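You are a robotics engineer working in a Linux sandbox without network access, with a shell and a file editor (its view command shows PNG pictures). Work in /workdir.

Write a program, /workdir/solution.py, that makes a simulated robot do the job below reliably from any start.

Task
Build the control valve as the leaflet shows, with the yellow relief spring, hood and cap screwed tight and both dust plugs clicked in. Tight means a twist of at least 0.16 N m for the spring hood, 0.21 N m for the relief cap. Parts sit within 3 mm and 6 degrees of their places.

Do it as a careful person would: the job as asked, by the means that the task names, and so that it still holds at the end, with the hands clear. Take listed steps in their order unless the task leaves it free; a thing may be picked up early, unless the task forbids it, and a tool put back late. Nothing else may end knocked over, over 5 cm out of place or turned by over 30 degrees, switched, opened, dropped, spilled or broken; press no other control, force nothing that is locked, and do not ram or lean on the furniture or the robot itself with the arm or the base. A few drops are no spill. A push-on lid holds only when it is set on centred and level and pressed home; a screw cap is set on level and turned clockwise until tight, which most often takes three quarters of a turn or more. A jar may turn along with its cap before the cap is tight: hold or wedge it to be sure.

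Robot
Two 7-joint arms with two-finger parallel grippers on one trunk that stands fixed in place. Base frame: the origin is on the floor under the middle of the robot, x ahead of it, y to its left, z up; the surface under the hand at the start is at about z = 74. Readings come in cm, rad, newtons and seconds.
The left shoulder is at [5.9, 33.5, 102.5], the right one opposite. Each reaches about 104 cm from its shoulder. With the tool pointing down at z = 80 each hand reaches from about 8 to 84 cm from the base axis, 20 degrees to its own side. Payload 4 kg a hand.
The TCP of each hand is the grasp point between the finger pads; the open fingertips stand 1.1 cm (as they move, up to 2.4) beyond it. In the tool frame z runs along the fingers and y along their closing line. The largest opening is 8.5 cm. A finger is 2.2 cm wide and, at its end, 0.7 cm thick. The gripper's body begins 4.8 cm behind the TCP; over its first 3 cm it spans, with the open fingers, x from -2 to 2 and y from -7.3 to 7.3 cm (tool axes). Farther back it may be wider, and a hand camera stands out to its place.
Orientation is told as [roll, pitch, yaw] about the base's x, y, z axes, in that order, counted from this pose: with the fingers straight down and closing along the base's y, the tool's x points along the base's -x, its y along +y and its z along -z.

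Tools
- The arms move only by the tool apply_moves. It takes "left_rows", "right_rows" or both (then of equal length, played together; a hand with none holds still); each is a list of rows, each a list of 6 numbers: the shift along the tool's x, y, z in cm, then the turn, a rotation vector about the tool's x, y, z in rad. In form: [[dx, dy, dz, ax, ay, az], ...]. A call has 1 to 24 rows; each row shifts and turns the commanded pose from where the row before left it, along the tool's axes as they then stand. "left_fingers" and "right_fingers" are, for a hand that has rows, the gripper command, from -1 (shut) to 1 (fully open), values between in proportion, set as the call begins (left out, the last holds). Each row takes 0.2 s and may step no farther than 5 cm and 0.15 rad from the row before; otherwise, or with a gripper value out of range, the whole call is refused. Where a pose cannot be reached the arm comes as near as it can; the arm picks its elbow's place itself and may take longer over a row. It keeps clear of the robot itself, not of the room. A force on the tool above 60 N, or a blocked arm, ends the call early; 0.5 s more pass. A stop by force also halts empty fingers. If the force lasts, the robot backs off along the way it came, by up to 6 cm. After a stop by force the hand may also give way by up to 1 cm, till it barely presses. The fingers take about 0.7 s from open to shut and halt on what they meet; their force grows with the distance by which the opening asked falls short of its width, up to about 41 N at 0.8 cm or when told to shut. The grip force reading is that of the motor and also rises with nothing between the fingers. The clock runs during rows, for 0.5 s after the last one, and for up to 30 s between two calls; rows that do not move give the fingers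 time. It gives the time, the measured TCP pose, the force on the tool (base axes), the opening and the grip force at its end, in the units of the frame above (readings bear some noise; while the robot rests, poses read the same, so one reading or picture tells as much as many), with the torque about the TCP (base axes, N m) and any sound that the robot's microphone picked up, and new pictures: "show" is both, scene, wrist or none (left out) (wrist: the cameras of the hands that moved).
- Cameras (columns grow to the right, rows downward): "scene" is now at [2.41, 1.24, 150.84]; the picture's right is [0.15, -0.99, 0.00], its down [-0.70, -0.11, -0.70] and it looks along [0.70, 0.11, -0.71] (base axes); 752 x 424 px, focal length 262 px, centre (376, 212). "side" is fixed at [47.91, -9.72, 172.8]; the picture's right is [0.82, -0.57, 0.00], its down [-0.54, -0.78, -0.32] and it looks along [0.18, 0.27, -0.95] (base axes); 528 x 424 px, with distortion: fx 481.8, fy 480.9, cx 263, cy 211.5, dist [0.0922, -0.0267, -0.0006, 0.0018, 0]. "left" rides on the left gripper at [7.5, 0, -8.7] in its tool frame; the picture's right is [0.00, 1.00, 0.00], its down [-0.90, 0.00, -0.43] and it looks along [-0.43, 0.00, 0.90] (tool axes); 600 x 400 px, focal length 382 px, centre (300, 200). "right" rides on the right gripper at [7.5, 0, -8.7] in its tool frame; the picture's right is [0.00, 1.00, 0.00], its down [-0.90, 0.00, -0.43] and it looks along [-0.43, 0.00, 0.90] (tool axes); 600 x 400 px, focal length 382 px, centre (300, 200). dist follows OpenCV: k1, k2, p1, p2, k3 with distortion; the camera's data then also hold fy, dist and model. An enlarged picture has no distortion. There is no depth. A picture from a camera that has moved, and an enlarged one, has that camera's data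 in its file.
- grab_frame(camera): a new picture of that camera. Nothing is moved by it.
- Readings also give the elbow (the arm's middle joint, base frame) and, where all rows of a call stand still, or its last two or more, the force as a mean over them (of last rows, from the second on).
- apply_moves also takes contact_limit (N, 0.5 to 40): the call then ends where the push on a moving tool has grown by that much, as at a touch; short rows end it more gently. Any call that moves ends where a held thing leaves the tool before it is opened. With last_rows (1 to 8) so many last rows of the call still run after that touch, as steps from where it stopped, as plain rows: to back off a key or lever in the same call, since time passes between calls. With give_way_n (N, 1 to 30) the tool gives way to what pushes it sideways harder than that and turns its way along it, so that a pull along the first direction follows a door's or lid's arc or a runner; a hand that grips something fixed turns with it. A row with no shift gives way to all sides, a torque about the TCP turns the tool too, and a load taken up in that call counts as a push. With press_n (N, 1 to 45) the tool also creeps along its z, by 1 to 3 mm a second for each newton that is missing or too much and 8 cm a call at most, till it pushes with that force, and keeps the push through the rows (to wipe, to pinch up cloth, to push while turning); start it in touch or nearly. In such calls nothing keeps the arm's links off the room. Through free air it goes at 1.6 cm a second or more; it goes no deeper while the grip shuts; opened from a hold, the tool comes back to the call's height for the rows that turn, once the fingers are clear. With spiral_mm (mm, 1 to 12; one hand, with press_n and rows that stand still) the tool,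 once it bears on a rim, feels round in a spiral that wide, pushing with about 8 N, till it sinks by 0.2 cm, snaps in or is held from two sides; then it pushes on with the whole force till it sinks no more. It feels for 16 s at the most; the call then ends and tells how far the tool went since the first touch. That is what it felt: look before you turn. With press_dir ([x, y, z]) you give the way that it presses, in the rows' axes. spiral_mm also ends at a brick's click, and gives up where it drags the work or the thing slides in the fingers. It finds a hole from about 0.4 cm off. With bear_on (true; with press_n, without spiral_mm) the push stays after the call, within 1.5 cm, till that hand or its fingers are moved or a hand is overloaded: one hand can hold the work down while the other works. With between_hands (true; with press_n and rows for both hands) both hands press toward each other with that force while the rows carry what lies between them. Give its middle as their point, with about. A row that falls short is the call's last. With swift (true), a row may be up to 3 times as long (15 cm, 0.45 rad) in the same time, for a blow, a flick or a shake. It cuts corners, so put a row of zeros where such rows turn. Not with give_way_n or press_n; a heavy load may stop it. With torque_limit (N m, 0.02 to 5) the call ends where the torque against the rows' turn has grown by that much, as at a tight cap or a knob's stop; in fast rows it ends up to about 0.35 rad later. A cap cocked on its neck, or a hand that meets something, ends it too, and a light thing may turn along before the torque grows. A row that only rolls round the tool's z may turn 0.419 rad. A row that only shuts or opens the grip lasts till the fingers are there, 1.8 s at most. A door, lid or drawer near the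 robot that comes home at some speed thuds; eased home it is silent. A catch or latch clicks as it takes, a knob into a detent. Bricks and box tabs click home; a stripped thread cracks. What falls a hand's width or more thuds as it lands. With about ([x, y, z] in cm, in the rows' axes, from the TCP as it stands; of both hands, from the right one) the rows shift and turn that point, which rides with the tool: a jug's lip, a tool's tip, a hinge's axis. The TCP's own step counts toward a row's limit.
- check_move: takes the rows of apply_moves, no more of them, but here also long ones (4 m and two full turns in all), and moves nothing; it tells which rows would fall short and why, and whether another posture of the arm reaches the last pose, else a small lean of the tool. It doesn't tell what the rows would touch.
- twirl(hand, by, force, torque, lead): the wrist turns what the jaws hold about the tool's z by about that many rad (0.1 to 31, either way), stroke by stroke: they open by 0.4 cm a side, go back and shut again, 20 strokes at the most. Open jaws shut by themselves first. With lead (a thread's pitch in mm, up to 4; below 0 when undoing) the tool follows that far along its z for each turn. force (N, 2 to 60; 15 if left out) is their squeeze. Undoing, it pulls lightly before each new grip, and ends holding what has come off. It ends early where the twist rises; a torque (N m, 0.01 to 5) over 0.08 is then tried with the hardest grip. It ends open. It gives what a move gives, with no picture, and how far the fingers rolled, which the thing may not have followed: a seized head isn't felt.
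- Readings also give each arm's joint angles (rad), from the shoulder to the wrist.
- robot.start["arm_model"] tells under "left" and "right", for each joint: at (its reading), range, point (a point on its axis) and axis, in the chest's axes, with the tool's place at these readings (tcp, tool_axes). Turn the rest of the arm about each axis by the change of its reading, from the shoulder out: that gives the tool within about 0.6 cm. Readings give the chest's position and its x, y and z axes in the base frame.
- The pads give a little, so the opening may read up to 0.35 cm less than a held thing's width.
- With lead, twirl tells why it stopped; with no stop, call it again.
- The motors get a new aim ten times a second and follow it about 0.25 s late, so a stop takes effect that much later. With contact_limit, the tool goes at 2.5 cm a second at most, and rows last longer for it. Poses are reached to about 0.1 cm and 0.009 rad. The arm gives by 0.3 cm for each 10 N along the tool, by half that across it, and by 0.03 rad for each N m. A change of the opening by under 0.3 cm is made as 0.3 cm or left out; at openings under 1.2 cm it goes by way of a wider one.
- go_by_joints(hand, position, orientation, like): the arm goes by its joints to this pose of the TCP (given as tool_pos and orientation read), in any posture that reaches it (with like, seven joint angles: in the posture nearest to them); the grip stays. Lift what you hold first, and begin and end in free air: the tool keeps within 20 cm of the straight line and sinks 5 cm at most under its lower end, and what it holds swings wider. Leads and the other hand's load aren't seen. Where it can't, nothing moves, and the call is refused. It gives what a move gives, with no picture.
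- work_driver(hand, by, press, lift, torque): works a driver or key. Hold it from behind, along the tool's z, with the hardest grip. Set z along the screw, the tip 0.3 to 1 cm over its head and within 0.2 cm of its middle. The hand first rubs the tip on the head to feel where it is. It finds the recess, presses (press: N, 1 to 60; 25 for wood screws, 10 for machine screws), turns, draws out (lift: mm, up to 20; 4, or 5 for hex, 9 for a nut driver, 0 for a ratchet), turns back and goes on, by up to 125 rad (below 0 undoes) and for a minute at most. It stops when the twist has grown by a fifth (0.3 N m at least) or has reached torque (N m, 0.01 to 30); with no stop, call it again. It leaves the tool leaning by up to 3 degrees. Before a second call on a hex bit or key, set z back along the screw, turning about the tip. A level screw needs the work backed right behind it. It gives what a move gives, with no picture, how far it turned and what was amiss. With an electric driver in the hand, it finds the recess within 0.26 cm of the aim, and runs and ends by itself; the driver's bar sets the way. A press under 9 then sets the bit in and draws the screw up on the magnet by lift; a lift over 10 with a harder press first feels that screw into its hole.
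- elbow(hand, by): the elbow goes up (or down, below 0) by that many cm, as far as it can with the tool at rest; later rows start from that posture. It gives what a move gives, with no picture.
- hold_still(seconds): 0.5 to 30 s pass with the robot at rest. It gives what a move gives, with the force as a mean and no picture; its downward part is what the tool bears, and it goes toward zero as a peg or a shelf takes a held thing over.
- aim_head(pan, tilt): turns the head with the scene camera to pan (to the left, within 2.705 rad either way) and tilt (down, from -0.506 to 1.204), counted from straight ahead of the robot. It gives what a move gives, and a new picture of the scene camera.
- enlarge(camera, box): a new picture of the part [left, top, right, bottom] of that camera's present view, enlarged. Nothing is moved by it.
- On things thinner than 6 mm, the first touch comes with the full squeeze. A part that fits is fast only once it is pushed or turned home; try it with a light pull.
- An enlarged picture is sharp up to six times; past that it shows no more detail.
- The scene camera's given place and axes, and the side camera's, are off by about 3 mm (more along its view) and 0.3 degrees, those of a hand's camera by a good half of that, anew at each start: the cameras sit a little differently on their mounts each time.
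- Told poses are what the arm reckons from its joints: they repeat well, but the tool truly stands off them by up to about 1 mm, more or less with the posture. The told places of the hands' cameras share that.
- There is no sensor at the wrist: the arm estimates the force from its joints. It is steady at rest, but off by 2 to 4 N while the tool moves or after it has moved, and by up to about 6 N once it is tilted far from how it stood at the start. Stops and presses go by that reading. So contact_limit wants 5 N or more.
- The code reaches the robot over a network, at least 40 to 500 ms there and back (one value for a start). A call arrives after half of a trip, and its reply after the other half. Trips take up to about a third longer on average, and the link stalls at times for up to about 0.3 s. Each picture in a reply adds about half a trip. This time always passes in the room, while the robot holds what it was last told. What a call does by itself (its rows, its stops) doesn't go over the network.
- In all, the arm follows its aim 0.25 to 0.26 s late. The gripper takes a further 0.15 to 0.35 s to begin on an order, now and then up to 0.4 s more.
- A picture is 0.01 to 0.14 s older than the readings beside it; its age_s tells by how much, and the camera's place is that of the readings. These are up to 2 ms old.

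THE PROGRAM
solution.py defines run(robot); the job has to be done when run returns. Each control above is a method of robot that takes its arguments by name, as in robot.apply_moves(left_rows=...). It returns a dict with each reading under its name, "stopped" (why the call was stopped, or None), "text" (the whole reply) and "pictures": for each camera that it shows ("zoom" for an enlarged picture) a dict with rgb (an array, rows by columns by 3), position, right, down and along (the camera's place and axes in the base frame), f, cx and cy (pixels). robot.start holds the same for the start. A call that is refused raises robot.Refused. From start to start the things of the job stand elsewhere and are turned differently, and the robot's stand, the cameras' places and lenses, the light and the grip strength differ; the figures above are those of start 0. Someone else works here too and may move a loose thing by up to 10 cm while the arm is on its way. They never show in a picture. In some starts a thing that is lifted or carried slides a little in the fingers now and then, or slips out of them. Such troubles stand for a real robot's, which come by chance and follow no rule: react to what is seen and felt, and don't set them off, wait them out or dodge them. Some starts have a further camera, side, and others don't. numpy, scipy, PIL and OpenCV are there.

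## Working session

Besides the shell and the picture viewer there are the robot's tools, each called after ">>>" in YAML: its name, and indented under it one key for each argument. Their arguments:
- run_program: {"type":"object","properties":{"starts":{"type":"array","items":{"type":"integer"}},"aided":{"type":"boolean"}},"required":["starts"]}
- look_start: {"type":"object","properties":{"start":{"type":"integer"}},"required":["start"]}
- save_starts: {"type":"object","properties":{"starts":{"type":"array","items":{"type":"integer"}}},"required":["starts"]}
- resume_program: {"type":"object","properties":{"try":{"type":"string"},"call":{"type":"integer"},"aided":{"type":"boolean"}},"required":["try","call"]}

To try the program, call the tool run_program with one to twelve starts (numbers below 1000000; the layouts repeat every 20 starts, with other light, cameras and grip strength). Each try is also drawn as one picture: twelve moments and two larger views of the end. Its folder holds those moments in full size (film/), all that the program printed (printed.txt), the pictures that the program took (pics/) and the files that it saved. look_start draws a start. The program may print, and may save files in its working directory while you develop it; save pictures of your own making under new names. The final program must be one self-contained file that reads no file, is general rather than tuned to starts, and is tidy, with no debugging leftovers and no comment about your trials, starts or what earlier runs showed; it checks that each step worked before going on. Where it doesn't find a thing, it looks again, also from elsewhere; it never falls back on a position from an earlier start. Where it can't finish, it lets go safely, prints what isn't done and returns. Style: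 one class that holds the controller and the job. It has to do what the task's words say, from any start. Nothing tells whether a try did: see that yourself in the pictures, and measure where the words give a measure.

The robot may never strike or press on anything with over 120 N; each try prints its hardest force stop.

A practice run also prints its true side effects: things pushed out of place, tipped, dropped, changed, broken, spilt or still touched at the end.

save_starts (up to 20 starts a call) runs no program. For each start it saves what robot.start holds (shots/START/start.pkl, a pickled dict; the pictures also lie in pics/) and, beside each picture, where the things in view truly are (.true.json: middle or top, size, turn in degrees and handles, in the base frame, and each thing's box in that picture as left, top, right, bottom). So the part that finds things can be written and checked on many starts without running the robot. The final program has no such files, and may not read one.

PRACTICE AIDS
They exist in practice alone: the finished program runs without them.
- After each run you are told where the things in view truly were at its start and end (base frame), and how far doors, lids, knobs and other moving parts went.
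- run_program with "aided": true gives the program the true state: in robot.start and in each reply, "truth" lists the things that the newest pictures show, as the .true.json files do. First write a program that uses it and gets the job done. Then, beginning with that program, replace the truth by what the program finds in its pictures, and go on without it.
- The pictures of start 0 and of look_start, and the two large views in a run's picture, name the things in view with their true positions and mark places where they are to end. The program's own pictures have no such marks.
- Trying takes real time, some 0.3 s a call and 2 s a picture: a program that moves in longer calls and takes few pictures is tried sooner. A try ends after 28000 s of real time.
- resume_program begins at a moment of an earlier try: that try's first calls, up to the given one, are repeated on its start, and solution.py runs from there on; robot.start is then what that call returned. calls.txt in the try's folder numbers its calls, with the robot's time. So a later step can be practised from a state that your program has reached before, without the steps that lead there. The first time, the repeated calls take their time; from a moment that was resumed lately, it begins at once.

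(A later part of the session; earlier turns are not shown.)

>>> resume_program:
  try: "012_start5"
  call: 211
  aided: true

```text
start 5: the program ran to its end; ended at 852 s after 181 calls; force stops 0; side effects: cv cap is still touched; cv hood is still touched; picture: runs/013_start5/film.png
truly, at the start (base frame, cm): valve spool middle [70.0, 29.0, 80.0], turned -86.0 degrees; spring collar middle [63.0, 28.5, 76.8], turned -86.0 degrees; centring spring middle [69.6, 34.5, 77.6], turned -86.0 degrees; spring collar middle [62.6, 34.0, 76.8], turned -86.0 degrees; relief poppet middle [60.2, 7.1, 76.1], turned -142.0 degrees; yellow relief spring middle [72.8, -28.3, 77.9], turned -71.0 degrees; copper washer middle [62.7, -20.2, 77.3], turned -71.0 degrees; spring hood middle [68.5, 40.0, 79.3], turned -86.0 degrees; relief cap middle [64.4, -25.4, 78.2], turned -71.0 degrees; red dust plug middle [62.3, 39.6, 77.3], turned -86.0 degrees; blue dust plug middle [66.2, -30.6, 77.3], turned -71.0 degrees; relief parts board middle [67.5, -24.3, 75.9], turned -71.0 degrees; green relief spring middle [71.1, -23.1, 77.9], turned -71.0 degrees
truly, at the end (base frame, cm): valve spool middle [71.0, 8.2, 81.1], turned -102.0 degrees; spring collar middle [71.0, 8.2, 82.8], turned -87.0 degrees; centring spring middle [71.0, 8.3, 84.4], turned -176.0 degrees; spring collar middle [71.0, 8.2, 86.0], turned -109.0 degrees; relief poppet middle [71.0, 1.8, 82.3], turned -140.0 degrees; yellow relief spring middle [71.0, 1.7, 83.1], turned 62.0 degrees; copper washer middle [71.0, 1.8, 81.5], turned 6.0 degrees; spring hood middle [71.0, 8.2, 84.9], turned 158.0 degrees; relief cap middle [71.0, 1.8, 83.5], turned 68.0 degrees; red dust plug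 middle [62.3, 39.6, 77.3], turned -86.0 degrees; blue dust plug middle [66.2, -30.6, 77.3], turned -71.0 degrees; green relief spring middle [71.1, -23.1, 77.9], turned -71.0 degrees; relief parts board middle [67.5, -24.3, 75.9], turned -71.0 degrees; leaflet middle [99.5, 13.1, 87.3], turned -88.0 degrees; spool parts board middle [65.8, 34.2, 75.8], turned -86.0 degrees
```

```bash
cd /workdir && cut -c1-330 runs/013_start5/log.txt
```

```text
[358.7] rest [0.03, -0.03, 1.14]
[366.2]    ! apply_moves stopped in row 6 (right hand): the force on the tool changed by as muc []
[366.2] touch [0.2, 0, 0] [0.24, 0.03, 1.14] [1.3, -1.1, -0.2]
[383.5]    ! apply_moves  ['the right tool went since the first touch: [-0.27, -0.03, -0.38]']
[383.5] spiral [-0.03, 0.02, 0.78] [-1.5, 4.8, 2.2] 
[383.5]    sp cap v1 TRUTH-model [-0.11, -0.02, 0.09] tilt 0 | fit [-0.02, -0.0, -0.09] -0.87 0.88 w 2.88
[394.5]    ! apply_moves stopped in row 7 (right hand): the force on the tool changed by as muc []
[394.5] touch [-0.2, 0, 0] [-0.18, 0.02, 1.08] [0.5, -0.2, 0.6]
[412.4]    ! apply_moves  ['the right tool went since the first touch: [0.15, -0.01, -0.35]']
[412.4] spiral [-0.04, 0.03, 0.74] [0.5, 0.4, 6.5] 
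[412.4]    sp cap v2 TRUTH-model [-0.09, -0.01, 0.13] tilt 0 | fit [-0.0, 0.01, -0.1] -0.76 0.84 w 2.88
[420.3]    ! apply_moves stopped in row 6 (right hand): the force on the tool changed by as muc []
[420.3] touch [0, 0.25, 0] [-0.03, 0.23, 1.07] [1.6, -0.4, 0.8]
[437.6]    ! apply_moves  ['the right tool went since the first touch: [-0.03, -0.22, -0.34]']
[437.6] spiral [-0.03, 0.01, 0.72] [3.1, 0.2, 5.2] 
[437.6]    sp cap v3 TRUTH-model [-0.13, -0.04, 0.15] tilt 0 | fit [0.01, 0.01, -0.13] -0.18 0.89 w 2.88
[447.1]    ! apply_moves stopped in row 7 (right hand): the force on the tool changed by as muc []
[447.1] touch [0, -0.25, 0] [-0.04, -0.27, 1.02] [1.9, -1.6, -0.7]
[464.4]    ! apply_moves  ['the right tool went since the first touch: [-0.06, -0.03, -0.01]']
[464.4] spiral [-0.04, -0.25, 1.03] [1.3, 1.0, 6.3] 
[464.4]    sp cap v4 TRUTH-model [-0.17, -0.03, 0.25] tilt 0 | fit [-0.0, 0.01, -0.16] -0.71 0.88 w 2.88
[473.9]    ! apply_moves stopped in row 7 (right hand): the force on the tool changed by as muc []
[473.9] touch [0.25, 0.2, 0] [0.27, 0.17, 0.99] [1.0, -0.1, -0.3]
[491.2]    ! apply_moves  ['the right tool went since the first touch: [0.06, 0.09, -0.03]']
[491.2] spiral [0.35, 0.27, 0.96] [2.8, 3.2, 6.3] 
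[491.2]    sp cap v5 TRUTH-model [-0.19, -0.04, 0.28] tilt 2 | fit [-0.03, 0.01, -0.22] -2.53 0.9 w 2.88
[491.2]    SLIDE corrected by truth
[500.8]    ! apply_moves stopped in row 7 (right hand): the force on the tool changed by as muc []
[500.8] touch [0, 0, 0] [-0.03, -0.05, 1.01] [1.5, 0.0, -1.3]
[507.5]    ! apply_moves stopped in row 2 (right hand): it sank and bears again, or is held from two sides; the commanded pose is now the measured one ['the right tool went since the first touch: [-0.01, 0.12, -0.35]']
[507.5] spiral [-0.03, 0.06, 0.64] [1.7, -0.4, -0.7] 
[507.5]    sp cap v6 TRUTH-model [-0.16, -0.03, 0.21] tilt 0 | fit [0.03, -0.0, -0.18] 0.06 0.86 w 2.88
[513.3] stroke cap 0 True 60.05 [1.7, -0.3, 3.9] 2.88
[525.3] stroke cap 1 True 59.75 [-1.9, -1.7, 5.2] 2.88
[536.9] stroke cap 2 True 60.01 [-1.3, 2.0, -0.1] 2.88
[548.7] stroke cap 3 True 60.28 [0.2, 0.0, 0.8] 2.88
[559.5] stroke cap 4 True 60.07 [0.1, -0.1, -0.1] 2.88
[570.7] stroke cap 5 True 60.06 [-0.5, 2.3, -0.3] 2.91
[581.5] stroke cap 6 True 59.86 [2.6, 1.3, -0.1] 2.91
[592.3] stroke cap 7 True 60.07 [-0.4, -0.3, 0.1] 2.88
[603.3] stroke cap 8 True 60.23 [-0.6, -1.0, 0.9] 2.91
[614.6] stroke cap 9 True 59.94 [-0.3, 2.4, 0.9] 2.91
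[625.8] stroke cap 10 True 60.08 [-0.4, -0.2, 0.6] 2.91
[636.8] stroke cap 11 True 59.95 [2.7, 0.5, -1.0] 2.88
[648.1] stroke cap 12 True 60.11 [1.6, 1.9, -0.1] 2.91
[658.7] stroke cap 13 True 59.94 [0.3, 2.2, -0.4] 2.91
[670.0] stroke cap 14 True 60.28 [3.8, 0.8, 0.6] 2.88
[681.0] stroke cap 15 True 59.68 [-0.3, 3.1, 0.2] 2.88
[691.8] stroke cap 16 True 60.08 [1.4, 0.1, -0.2] 2.88
[702.8] stroke cap 17 True 59.92 [-1.6, 2.1, -0.2] 2.88
[713.5] stroke cap 18 True 60.13 [-1.0, 1.6, 0.2] 2.88
[724.5] stroke cap 19 True 60.09 [2.6, -0.7, 1.1] 2.88
[735.4] stroke cap 20 True 60.01 [3.0, 4.2, -0.5] 2.88
[746.1] stroke cap 21 True 59.63 [2.5, 0.2, 0.7] 2.88
[757.4] stroke cap 22 True 60.41 [2.0, 4.8, 0.3] 2.88
[768.7]    ! apply_moves stopped in row 24 (right hand): the torque grew by the amount asked; t []
[768.7] stroke cap 23 False 56.27 [1.6, 1.8, 0.3] 2.88
[774.8]    ! apply_moves stopped in row 2 (right hand): the torque grew by the amount asked; th []
[774.8] stroke cap 24 False 1.24 [1.0, -0.8, 2.1] 2.88
[780.7]    ! apply_moves stopped in row 3 (right hand): the torque grew by the amount asked; th []
[780.7] stroke cap 25 False 1.14 [2.9, 0.8, -0.2] 2.88
[780.7] tight True
[780.7] [([71.0, 1.8, 83.5], 0, [81.7, 85.4], 62.0)]
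[788.6] strip 0.5 True -19.05 F [7.0, 4.1, -1.3] 0.61 3.25
[790.3] [([71.0, 1.8, 83.5], 0, [81.7, 85.4], 59.0)]
[798.7] strip 0.7 True -19.97 F [13.1, 8.5, -0.4] 0.68 3.32
[800.5] [([71.0, 1.8, 83.5], 0, [81.7, 85.4], 57.0)]
[807.2] strip 0.9 True -21.02 F [6.7, 4.6, 0.1] -0.06 3.01
[808.9] [([71.0, 1.8, 83.5], 0, [81.7, 85.4], 57.0)]
[817.1] strip 1.2 True -18.59 F [3.9, 4.1, -1.0] 0.67 3.19
[818.4] [([71.0, 1.8, 83.5], 0, [81.7, 85.4], 55.0)]
[825.6] strip 1.5 True -18.62 F [3.9, 1.4, -0.8] 0.17 3.32
[826.9] [([71.0, 1.8, 83.5], 0, [81.7, 85.4], 54.0)]
[833.5]    ! apply_moves stopped in row 9 (right hand): the torque grew by the amount asked; th []
[833.5] strip 2 False -5.21 F [1.1, 0.1, 2.1] 0.42 3.35
[834.8] [([71.0, 1.8, 83.5], 0, [81.7, 85.4], 55.0)]
[841.7]    ! apply_moves stopped in row 14 (right hand): the torque grew by the amount asked; t []
[841.7] strip 3 False -7.54 F [2.4, 0.7, 0.3] 0.25 3.01
[843.0] [([71.0, 1.8, 83.5], 0, [81.7, 85.4], 70.0)]
[848.1]    ! apply_moves stopped in row 10 (right hand): the torque grew by the amount asked; t []
[848.1] strip 4 False -2.07 F [5.5, 0.8, 0.1] 0.38 3.04
[849.4] [([71.0, 1.8, 83.5], 0, [81.7, 85.4], 69.0)]
```

```bash
cd /workdir && wc -l core.py dev.py && ls; ls runs exp tmp | head -120
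```

```text
  733 core.py
  108 dev.py
  841 total
core.py
dev.py
devlib.py
exp
mk.sh
mk2.sh
mont.py
pics
runs
shots
solution.py
start0
tmp
truth.py
vis.py
exp:
e1.py
e2.py
e3.py
e4.py
e5.py
e6.py
e7.py
e8.py
e9.py

runs:
002_start0
003_start0
004_start0
005_start0
006_start1
006_start5
006_start7
006_start9
007_start0
008_start0
009_start0
010_start0
011_start1
011_start4
012_start10
012_start11
012_start12
012_start13
012_start14
012_start15
012_start3
012_start5
012_start6
012_start7
012_start8
012_start9
013_start5

tmp:
ba.py
ba2.py
body_rough.py
fing.py
grip.py
heldtest.py
m.png
m1.png
mount.py
ortho.png
plantest.py
prof.py
scenes0.png
scenes1.png
stats.py
tri.py
```

```bash
cd /workdir && sed -n 1,420p core.py
```

```text
"""Builds the control valve as the leaflet shows.

All lengths are in cm, angles in rad.  The hands grasp with a lean, camera on the far side, so that they
reach far enough and look down on the work.  Things are measured by laying their outlines over the edges
in the hand cameras' pictures.
"""
from types import SimpleNamespace as Record

import cv2
import numpy as np
from scipy.spatial.transform import Rotation

UP = np.array([0.0, 0.0, 1.0])
HANDS = ("left", "right")
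SIDE = {"left": 1, "right": -1}
READING_ZERO = np.diag([-1.0, 1.0, -1.0])
STILL = [0.0] * 6

# The robot.
WRIST_BEHIND_TCP = 31.0
EASY_REACH, FULL_REACH = 69.5, 72.0
PAD_HALF_WIDTH = 1.1
FULL_OPENING = 8.5
GAP = 1.2
AZIMUTHS = np.radians(np.arange(-105, 106, 7.5))
LEANS = (0.25, 0.33, 0.41, 0.5, 0.6, 0.7, 0.8)
STROKE = np.pi / 3
LEAD = 0.15 / (2 * np.pi)

# The valve body: heights over the table, places along its length.
BODY_TOP, PLATE_TOP, BOARD_TOP = 7.4, 1.0, 2.4
BODY_HALF = (2.79, 9.76)
SEATS = {"P": 7.77, "spool": 3.18, "relief": -3.18, "T": -7.77}
PLATE_HALF = (4.7, 12.3)
BOARD_HALF = (7.0, 8.5)
PORT_RADIUS = 0.89
NECKS = {
    "spool": Record(profile=[(1.5, 0), (1.5, 0.9), (1.4, 1.0)], bore=[(0.9, 1.0), (0.81, 0.91)]),
    "relief": Record(profile=[(1.1, 0), (1.1, 1.1), (1.0, 1.2)], bore=[(0.7, 1.2), (0.61, 1.11)]),
}

# The parts: outer profile (radius, height), bore, and the height at which the fingertips take them.
PLUG = [(0.85, 0), (0.85, 0.9), (1.2, 0.9), (1.2, 1.82), (1.12, 1.9)]
PARTS = {
    "spool": Record(profile=[(0.7, 0), (0.8, 0.1), (0.8, 3.0), (0.6, 3.05), (0.6, 3.7), (0.8, 3.75), (0.8, 4.8),
                             (0.6, 4.85), (0.6, 5.55), (0.8, 5.6), (0.8, 6.7), (0.7, 6.8), (0.5, 6.8), (0.5, 10.9),
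                             (0.4, 11.0)], bore=[], take=8.8, width=1.0),
    "collar": Record(profile=[(1.15, 0), (1.15, 0.8)], bore=[(0.54, 0.8), (0.54, 0)], take=0.42, width=2.3),
    "centring spring": Record(profile=[(0.82, 0), (0.82, 2.3)], bore=[(0.56, 2.3), (0.56, 0)], take=0.8, width=1.65),
    "hood": Record(profile=[(1.85, 0), (1.85, 5.68), (1.73, 5.8)], bore=[], take=3.3, width=3.7),
    "poppet": Record(profile=[(0.25, 0), (0.6, 0.45), (0.6, 1.4), (0.5, 1.5), (0.3, 1.5), (0.3, 4.1), (0.2, 4.2)],
                     bore=[], take=3.0, width=0.6),
    "relief spring": Record(profile=[(0.55, 0), (0.55, 2.92)], bore=[(0.34, 2.92), (0.34, 0)], take=1.5, width=1.1),
    "washer": Record(profile=[(1.53, 0), (1.53, 0.3)], bore=[(1.18, 0.3), (1.18, 0)], take=-0.1, width=3.06),
    "cap": Record(profile=[(1.4, 3.2), (1.4, 3.4), (1.1, 3.7)], bore=[], take=1.4, width=2.9),
    "red plug": Record(profile=PLUG, bore=[], take=1.35, width=2.4),
    "blue plug": Record(profile=PLUG, bore=[], take=1.35, width=2.4),
}

# The leaflet's steps.  Heights of the part's foot over the body's top: where it begins to enter, and where it rests.
STEPS = [Record(name=name, seat=seat, entry=entry, rest=rest, twist=twist) for name, seat, entry, rest, twist in (
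    ("spool", "spool", 1.0, -5.8, 0), ("collar", "spool", 5.2, 1.0, 0), ("centring spring", "spool", 5.2, 1.8, 0),
    ("collar", "spool", 5.2, 4.2, 0), ("hood", "spool", 5.2, 0.0, 0.16),
    ("poppet", "relief", 1.2, -1.2, 0), ("relief spring", "relief", 3.0, 0.3, 0), ("washer", "relief", 3.3, 0.0, 0),
    ("cap", "relief", 3.3, 0.3, 0.21), ("red plug", "P", 0.0, -0.9, 0), ("blue plug", "T", 0.0, -0.9, 0))]


def turn(vector):
    return Rotation.from_rotvec(vector).as_matrix()


def turn_between(start, end):
    """The rotation vector, in base axes, that takes one set of axes to another."""
    return Rotation.from_matrix(end @ start.T).as_rotvec()


def unit(vectors):
    return vectors / np.linalg.norm(vectors, axis=-1, keepdims=True)


def heading(azimuth):
    return np.array([np.cos(azimuth), np.sin(azimuth), 0.0])


def leaning(azimuth, lean):
    """Tool axes with the fingers leaning toward an azimuth and the camera on that side."""
    return turn(azimuth * UP) @ turn([0, -lean, 0]) @ np.diag([1.0, -1.0, -1.0])


def attitude(axes):
    """The azimuth and the lean of tool axes."""
    azimuth = np.arctan2(axes[0, 1], -axes[1, 1])
    return azimuth, np.arctan2(axes[:, 2] @ heading(azimuth), -axes[2, 2])


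def height_of(name):
    return PARTS[name].profile[-1][1]


def fingertip(opening):
    """How far the fingertips stand beyond the TCP; the fingers swing on links."""
    return 2.41 + np.sqrt(5.71 ** 2 - (opening / 2 - 0.57) ** 2) - 5.71


def hand_boxes(opening):
    """The hand as boxes (low corner, high corner) in tool axes; the fingers come first."""
    y, tip = opening / 2, fingertip(opening)
    finger = [(1.1, y, y + 0.7, tip - 3.8, tip), (0.75, y + 0.7, y + 1.3, tip - 3.9, tip - 0.6),
              (1.95, y + 0.1, y + 1.7, tip - 5.6, tip - 3.8), (1.35, y + 1.7, y + 3.4, tip - 5.7, tip - 4.1),
              (1.95, max(y - 0.3, 0), min(y + 4.3, 7.3), tip - 7.4, tip - 5.6)]
    boxes = [((-x, min(s * a, s * b), c), (x, max(s * a, s * b), d)) for x, a, b, c, d in finger for s in (1, -1)]
    span = min(6.2 + 0.4 * y, 7.3)
    boxes += [((-2, -span, -9), (2, span, -4.8)), ((-5.2, -1.9, -13), (-3, 1.9, -8.5)),
              ((-3.8, -3.8, -14), (3.8, 3.8, -9.3)), ((6.2, -2, -11.8), (9.7, 2, -7.9)),
              ((-4.7, -4.7, -31), (7.5, 4.7, -14))]
    return np.array(boxes)


def hand_points(opening):
    """Points all over the hand's surface, in tool axes."""
    points = []
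    for low, high in hand_boxes(opening):
        spacing = 0.7 if high[2] > -4.5 else 1.6
        ticks = [np.linspace(a, b, int(np.ceil((b - a) / spacing)) + 1) for a, b in zip(low, high)]
        grid = np.stack(np.meshgrid(*ticks), axis=-1).reshape(-1, 3)
        points.append(grid[((grid == low) | (grid == high)).any(axis=1)])
    return np.vstack(points)


def post(foot, radius, top):
    """An obstacle as a rounded box that stands on the table: x, y, turn, half sizes, rounding, top."""
    return [foot[0], foot[1], 0.0, 0.0, 0.0, radius, top]


def block(centre, axes, half, top):
    return [centre[0], centre[1], np.arctan2(axes[1, 0], axes[0, 0]), half[0], half[1], 0.0, top]


def clearance(points, obstacles):
    """How far points stay from the obstacles that rise above the lowest of them."""
    obstacles = obstacles[obstacles[:, 6] > points[:, 2].min()]
    if not len(obstacles):
        return np.inf
    points = points[points[:, 2] < obstacles[:, 6].max() + 3]
    x, y, angle, half_x, half_y, rounding, top = obstacles.T
    dx, dy = points[:, :1] - x, points[:, 1:2] - y
    out_x = np.abs(dx * np.cos(angle) + dy * np.sin(angle)) - half_x
    out_y = np.abs(dy * np.cos(angle) - dx * np.sin(angle)) - half_y
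    beside = np.hypot(out_x.clip(0), out_y.clip(0)) + np.maximum(out_x, out_y).clip(max=0) - rounding
    above = points[:, 2:] - top
    return float((np.hypot(beside.clip(0), above.clip(0)) + np.maximum(beside, above).clip(max=0)).min())


def ring(centre, radius, axes=np.eye(3), count=40):
    """Points and tangents of a circle about the third of the axes."""
    angle = np.linspace(0, 2 * np.pi, count, endpoint=False)
    cos, sin = np.cos(angle)[:, None], np.sin(angle)[:, None]
    return centre + radius * (cos * axes[:, 0] + sin * axes[:, 1]), cos * axes[:, 1] - sin * axes[:, 0]


def line(start, end, count):
    """Points and tangents of a straight edge."""
    start, end = np.asarray(start, float), np.asarray(end, float)
    share = (np.arange(count)[:, None] + 0.5) / count
    return start + share * (end - start), np.tile(unit(end - start), (count, 1))


def joined(edges):
    return np.vstack([edge[0] for edge in edges]), np.vstack([edge[1] for edge in edges])


def axes_about(axis):
    across = unit(np.cross(axis, [1.0, 0.0, 0.0] if abs(axis[0]) < 0.9 else [0.0, 1.0, 0.0]))
    return np.column_stack([np.cross(across, axis), across, axis])


def outline(shape, foot, axis, eye):
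    """The edges of a turned part that an eye sees: its rims and its two flanks."""
    axes = axes_about(axis)
    edges = [ring(foot + z * axis, r, axes) for r, z in shape.profile + shape.bore]
    seen = axes.T @ (eye - foot)
    off_axis = np.hypot(*seen[:2])
    for (r0, z0), (r1, z1) in zip(shape.profile, shape.profile[1:]):
        if r0 == r1 and z1 - z0 > 0.5 and off_axis > 1.2 * r0:
            count = int(np.clip(20 * (z1 - z0) * off_axis / np.linalg.norm(seen) / np.sqrt(r0), 2, 24))
            for sign in (1, -1):
                out = r0 * axes @ heading(np.arctan2(seen[1], seen[0]) + sign * np.arccos(r0 / off_axis))
                edges.append(line(foot + out + z0 * axis, foot + out + z1 * axis, count))
    points, tangents = joined(edges)
    clear = ~behind_part(points, eye, shape, foot, axis)
    return points[clear], tangents[clear]


def behind_part(points, eye, shape, foot, axis):
    """Which of the points a turned part hides from an eye."""
    way = points[:, None] + unit(eye - points)[:, None] * np.geomspace(0.05, 12, 48)[:, None] - foot
    z = way @ axis
    r = np.linalg.norm(way - z[..., None] * axis, axis=-1)
    radii, heights = np.transpose(shape.profile)
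    outer = np.interp(z, heights + 1e-6 * np.arange(len(heights)), radii)
    inner = shape.bore[-1][0] if shape.bore else -1
    return ((z > heights[0] + 0.01) & (z < heights[-1] - 0.01) & (r < outer - 0.015) & (r > inner + 0.015)).any(axis=1)


def project(view, points):
    local = (points - view.eye) @ view.axes
    return view.centre + view.f * local[..., :2] / local[..., 2:]


def sample(image, pixels):
    flat = pixels.reshape(-1, pixels.shape[-2], 2).astype(np.float32)
    values = cv2.remap(image, flat, None, cv2.INTER_LINEAR, borderValue=0)
    return values.reshape(pixels.shape[:-1] + image.shape[2:])


class ValveBuilder:
    def __init__(self, robot):
        self.robot = robot
        self.readings = dict(robot.start)
        self.aim, self.lens, self.shoulder = {}, {}, {}
        for hand in HANDS:
            place, axes = self.pose(hand)
            self.aim[hand] = place, axes
            self.shoulder[hand] = np.add(robot.start["chest position"], robot.start["arm_model"][hand]["point"][1])
            picture = robot.start["pictures"][hand]
            told = np.column_stack([picture[key] for key in ("right", "down", "along")])
            self.lens[hand] = Record(place=axes.T @ (picture["position"] - place),
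                                     axes=Rotation.from_matrix(axes.T @ told).as_matrix(),
                                     f=picture["f"], size=np.array(picture["rgb"].shape[1::-1]),
                                     shift=np.zeros(3), roll=0.0)
        self.body = None
        self.table = None
        self.boards, self.leaflet, self.loose, self.fitted = [], [], [], []

    # ------------------------------------------------------------------ moving

    def call(self, control, **arguments):
        reply = getattr(self.robot, control)(**arguments)
        self.readings.update(reply)
        return reply

    def pose(self, hand):
        axes = Rotation.from_euler("xyz", self.readings[hand + "_orientation"]).as_matrix() @ READING_ZERO
        return np.array(self.readings[hand + "_tool_pos"]), axes

    def opening(self, hand):
        return self.readings[hand + "_width"]

    def force(self, hand):
        return np.array(self.readings[hand + "_wrist_force"])

    def follow(self, hand, poses, step=3.0, swing=0.1, rest=0, **options):
        """Goes through poses in straight lines.  Returns False if the arm was stopped on the way."""
        place, axes = self.aim[hand]
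        rows = []
        for next_place, next_axes in poses:
            shift, spin = next_place - place, axes.T @ turn_between(axes, next_axes)
            count = int(max(1, np.ceil(np.linalg.norm(shift) / step), np.ceil(np.linalg.norm(spin) / swing)))
            rows += [np.r_[(axes @ turn(spin * i / count)).T @ shift / count, spin / count].tolist()
                     for i in range(count)]
            place, axes = next_place, next_axes
        rows += [STILL] * rest
        for batch in np.array_split(rows, -(-len(rows) // 24)):
            if self.call("apply_moves", **{hand + "_rows": batch.tolist()}, **options)["stopped"]:
                self.aim[hand] = self.pose(hand)
                return False
        if "press_n" in options:
            self.aim[hand] = self.pose(hand)
        elif rest:
            real_place, real_axes = self.pose(hand)
            self.aim[hand] = (place + real_place) / 2, turn(turn_between(axes, real_axes) / 2) @ axes
        else:
            self.aim[hand] = place, axes
        return True

    def shift(self, hand, by, **options):
        place, axes = self.aim[hand]
        return self.follow(hand, [(place + by, axes)], **options)

    def settle(self, hand, place, axes, tolerance=0.05):
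        """Comes down to a pose, and does so anew from just above until it is met closely."""
        for _ in range(4):
            self.follow(hand, [(place + 0.4 * UP, axes), (place, axes)], step=1.5, rest=2)
            if np.linalg.norm((self.pose(hand)[0] - place)[:2]) < tolerance:
                break

    def fingers(self, hand, opening):
        command = float(np.clip(2 * opening / FULL_OPENING - 1, -1, 1))
        self.call("apply_moves", **{hand + "_rows": [STILL], hand + "_fingers": command})

    def home(self, hand):
        return np.array([46.0, 34.0 * SIDE[hand], 102.0]), leaning(0, 0.44)

    def take_posture(self, hand):
        """Brings an arm, elbow up and camera outward, to its place beside the work."""
        place, axes = self.home(hand)
        angles = Rotation.from_matrix(axes @ READING_ZERO).as_euler("xyz")
        self.call("go_by_joints", hand=hand, position=place.tolist(), orientation=angles.tolist(),
                  like=[0.0, 0.1, 0.0, 2.0, 0.0, 0.6, 0.0])
        self.aim[hand] = self.pose(hand)

    def stretch(self, hand, place, axes):
        """The distance from shoulder to wrist at a pose."""
        return np.linalg.norm(place - WRIST_BEHIND_TCP * axes[:, 2] - self.shoulder[hand])

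    # ------------------------------------------------------------------ seeing

    def look(self, hand, at=None, margin=0.5):
        """A picture of a hand's camera; with points to look at, enlarged as far as it holds them all."""
        lens = self.lens[hand]
        zoom = 1
        if at is not None:
            place, axes = self.pose(hand)
            plain = Record(eye=place + axes @ (lens.place + lens.shift), axes=axes @ lens.axes,
                           f=lens.f, centre=lens.size / 2)
            pixels = project(plain, at)
            border = margin * lens.f / np.linalg.norm(at - plain.eye, axis=1).min()
            zoom = min(3, *(lens.size / (np.ptp(pixels, axis=0) + 2 * border)))
        if zoom > 1.1:
            half = lens.size / zoom / 2
            middle = np.clip((pixels.min(axis=0) + pixels.max(axis=0)) / 2, half, lens.size - half)
            reply = self.robot.enlarge(camera=hand, box=np.r_[middle - half, middle + half].round().tolist())
        else:
            reply = self.robot.grab_frame(camera=hand)
        return self.view(hand, next(iter(reply["pictures"].values())))

    def view(self, hand, picture):
        lens = self.lens[hand]
        told = np.column_stack([picture[key] for key in ("right", "down", "along")])
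        tool_axes = told @ lens.axes.T
        image = picture["rgb"].astype(np.float32)
        soft = cv2.GaussianBlur(image, (0, 0), 1.0)
        dx, dy = (cv2.Sobel(soft, cv2.CV_32F, *order) / 3.2 for order in ((1, 0), (0, 1)))
        energy = (dx * dx + dy * dy).sum(axis=2)
        grain = max(4 * np.median(energy), 16)
        direction = np.dstack([(dx * dx - dy * dy).sum(axis=2), 2 * (dx * dy).sum(axis=2)])
        return Record(hand=hand, image=image, soft=soft, f=picture["f"],
                      centre=np.array([picture["cx"], picture["cy"]]) - 0.5,
                      eye=picture["position"] + tool_axes @ lens.shift, axes=told @ turn(lens.roll * UP),
                      tool=picture["position"] - tool_axes @ lens.place, tool_axes=tool_axes,
                      opening=self.opening(hand),
                      edges=direction / (energy + grain)[..., None] ** 0.7 / 4,
                      sure=direction / (energy + grain)[..., None])

    @staticmethod
    def visible(view, points, slack=0.0):
        """Which of the points lie in the picture and not behind the fingers."""
        pixels = project(view, points)
        inside = ((pixels > 2) & (pixels < np.array(view.image.shape[1::-1]) - 3)).all(axis=1)
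        start = (points - view.tool) @ view.tool_axes
        way = (view.eye - view.tool) @ view.tool_axes - start
        boxes = hand_boxes(view.opening)[:11] + np.array([[-slack], [slack]])
        cuts = (boxes[:, :, None] - start) / (way + 1e-9)
        enter, leave = cuts.min(axis=1).max(axis=2), cuts.max(axis=1).min(axis=2)
        return inside & ~((enter < leave) & (leave > 0) & (enter < 1)).any(axis=0)

    @staticmethod
    def crossings(view, points, tangents):
        """Where edge points lie in a picture, their normals there, and these at twice their angle."""
        pixels = project(view, points)
        normals = unit(project(view, points + 1e-3 * tangents) - pixels)[:, ::-1] * [1, -1]
        return pixels, normals, np.column_stack([normals[:, 0] ** 2 - normals[:, 1] ** 2, 2 * normals.prod(axis=1)])

    def fit(self, view, edges, motions, reach, pull=0.0):
        """Finds how far along each motion (a shift of each point per unit) the edges match the picture best.

        The search is a swarm of guesses that narrows as the picture sharpens; pull favours small motions.
        """
        points, tangents = edges
        pixels, normals, doubled = self.crossings(view, points, tangents)
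        reach = np.asarray(reach, float)
        flow = np.stack([(project(view, points + 1e-3 * motion) - pixels) * 1e3 * far
                         for motion, far in zip(motions, reach)])
        across = (flow * normals).sum(axis=2)
        spreads, ways = np.linalg.eigh(across @ across.T / len(points))
        spreads = np.sqrt(np.maximum(spreads, 1e-9))
        blur = 1.0
        while np.prod(np.maximum(2 * spreads / blur, 1)) > 1500:
            blur *= 1.3
        random = np.random.default_rng(0)
        guesses = np.vstack([np.zeros(len(reach)), random.uniform(-1, 1, (3000, len(reach)))])
        while True:
            field = cv2.GaussianBlur(view.edges, (0, 0), blur) if blur > 0.6 else view.edges
            moved = pixels + np.tensordot(guesses, flow, 1)
            scores = (sample(field, moved) * doubled).sum(axis=2).mean(axis=1)
            scores -= pull * scores.max() * (guesses ** 2).sum(axis=1)
            best = guesses[np.argsort(-scores)[:60 if blur > 1 else 8]]
            if blur < 0.1:
                return best[0] * reach
            scatter = random.normal(size=(600, len(reach))) * np.minimum(blur / spreads, 0.4) @ ways.T
            guesses = np.vstack([best, np.clip(best[np.arange(600) % len(best)] + scatter, -1, 1)])
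            blur *= 0.6

    def support(self, view, edges):
        """The share of the edge points that lie on an edge of the picture that runs the same way."""
        if len(edges[0]) < 12:
            return 0.0
        pixels, normals, doubled = self.crossings(view, *edges)
        near = pixels + np.array([-1.0, 0.0, 1.0])[:, None, None] * normals
        return float(((sample(view.sure, near) * doubled).sum(axis=2).max(axis=0) > 0.6).mean())

    def seen_outline(self, view, shape, foot, axis):
        points, tangents = outline(shape, foot, axis, view.eye)
        clear = self.visible(view, points)
        return points[clear], tangents[clear]

    def calibrate(self, hand):
        """Finds how the camera sits on its mount, from where it shows the fingers."""
        lens = self.lens[hand]
        self.fingers(hand, 5.0)
        view = self.look(hand)
        y, tip = view.opening / 2, fingertip(view.opening)
        marks = [((1.05, 0.167, -3.4), (1.05, 0.167, -0.5)), ((1.05, 0.676, -3.4), (1.05, 0.676, -0.5)),
                 ((1.05, 0.27, -3.613), (1.05, 0.58, -3.613)), ((0.75, 0.1, 0.292), (0.75, 0.58, 0.292)),
                 ((-1.15, 0.015, -2.1), (-1.15, 0.015, -0.5))]
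        points, tangents = joined([line(*((np.array(mark) + [0, y, tip]) * [1, side, 1]), 20)
                                   for mark in marks for side in (1, -1)])
        points, tangents = view.tool + points @ view.tool_axes.T, tangents @ view.tool_axes.T
        motions = [*-view.tool_axes.T, np.cross(points - view.eye, view.axes[:, 2])]
        found = self.fit(view, (points, tangents), motions, [0.6, 0.6, 0.8, 0.012], pull=0.02)
```

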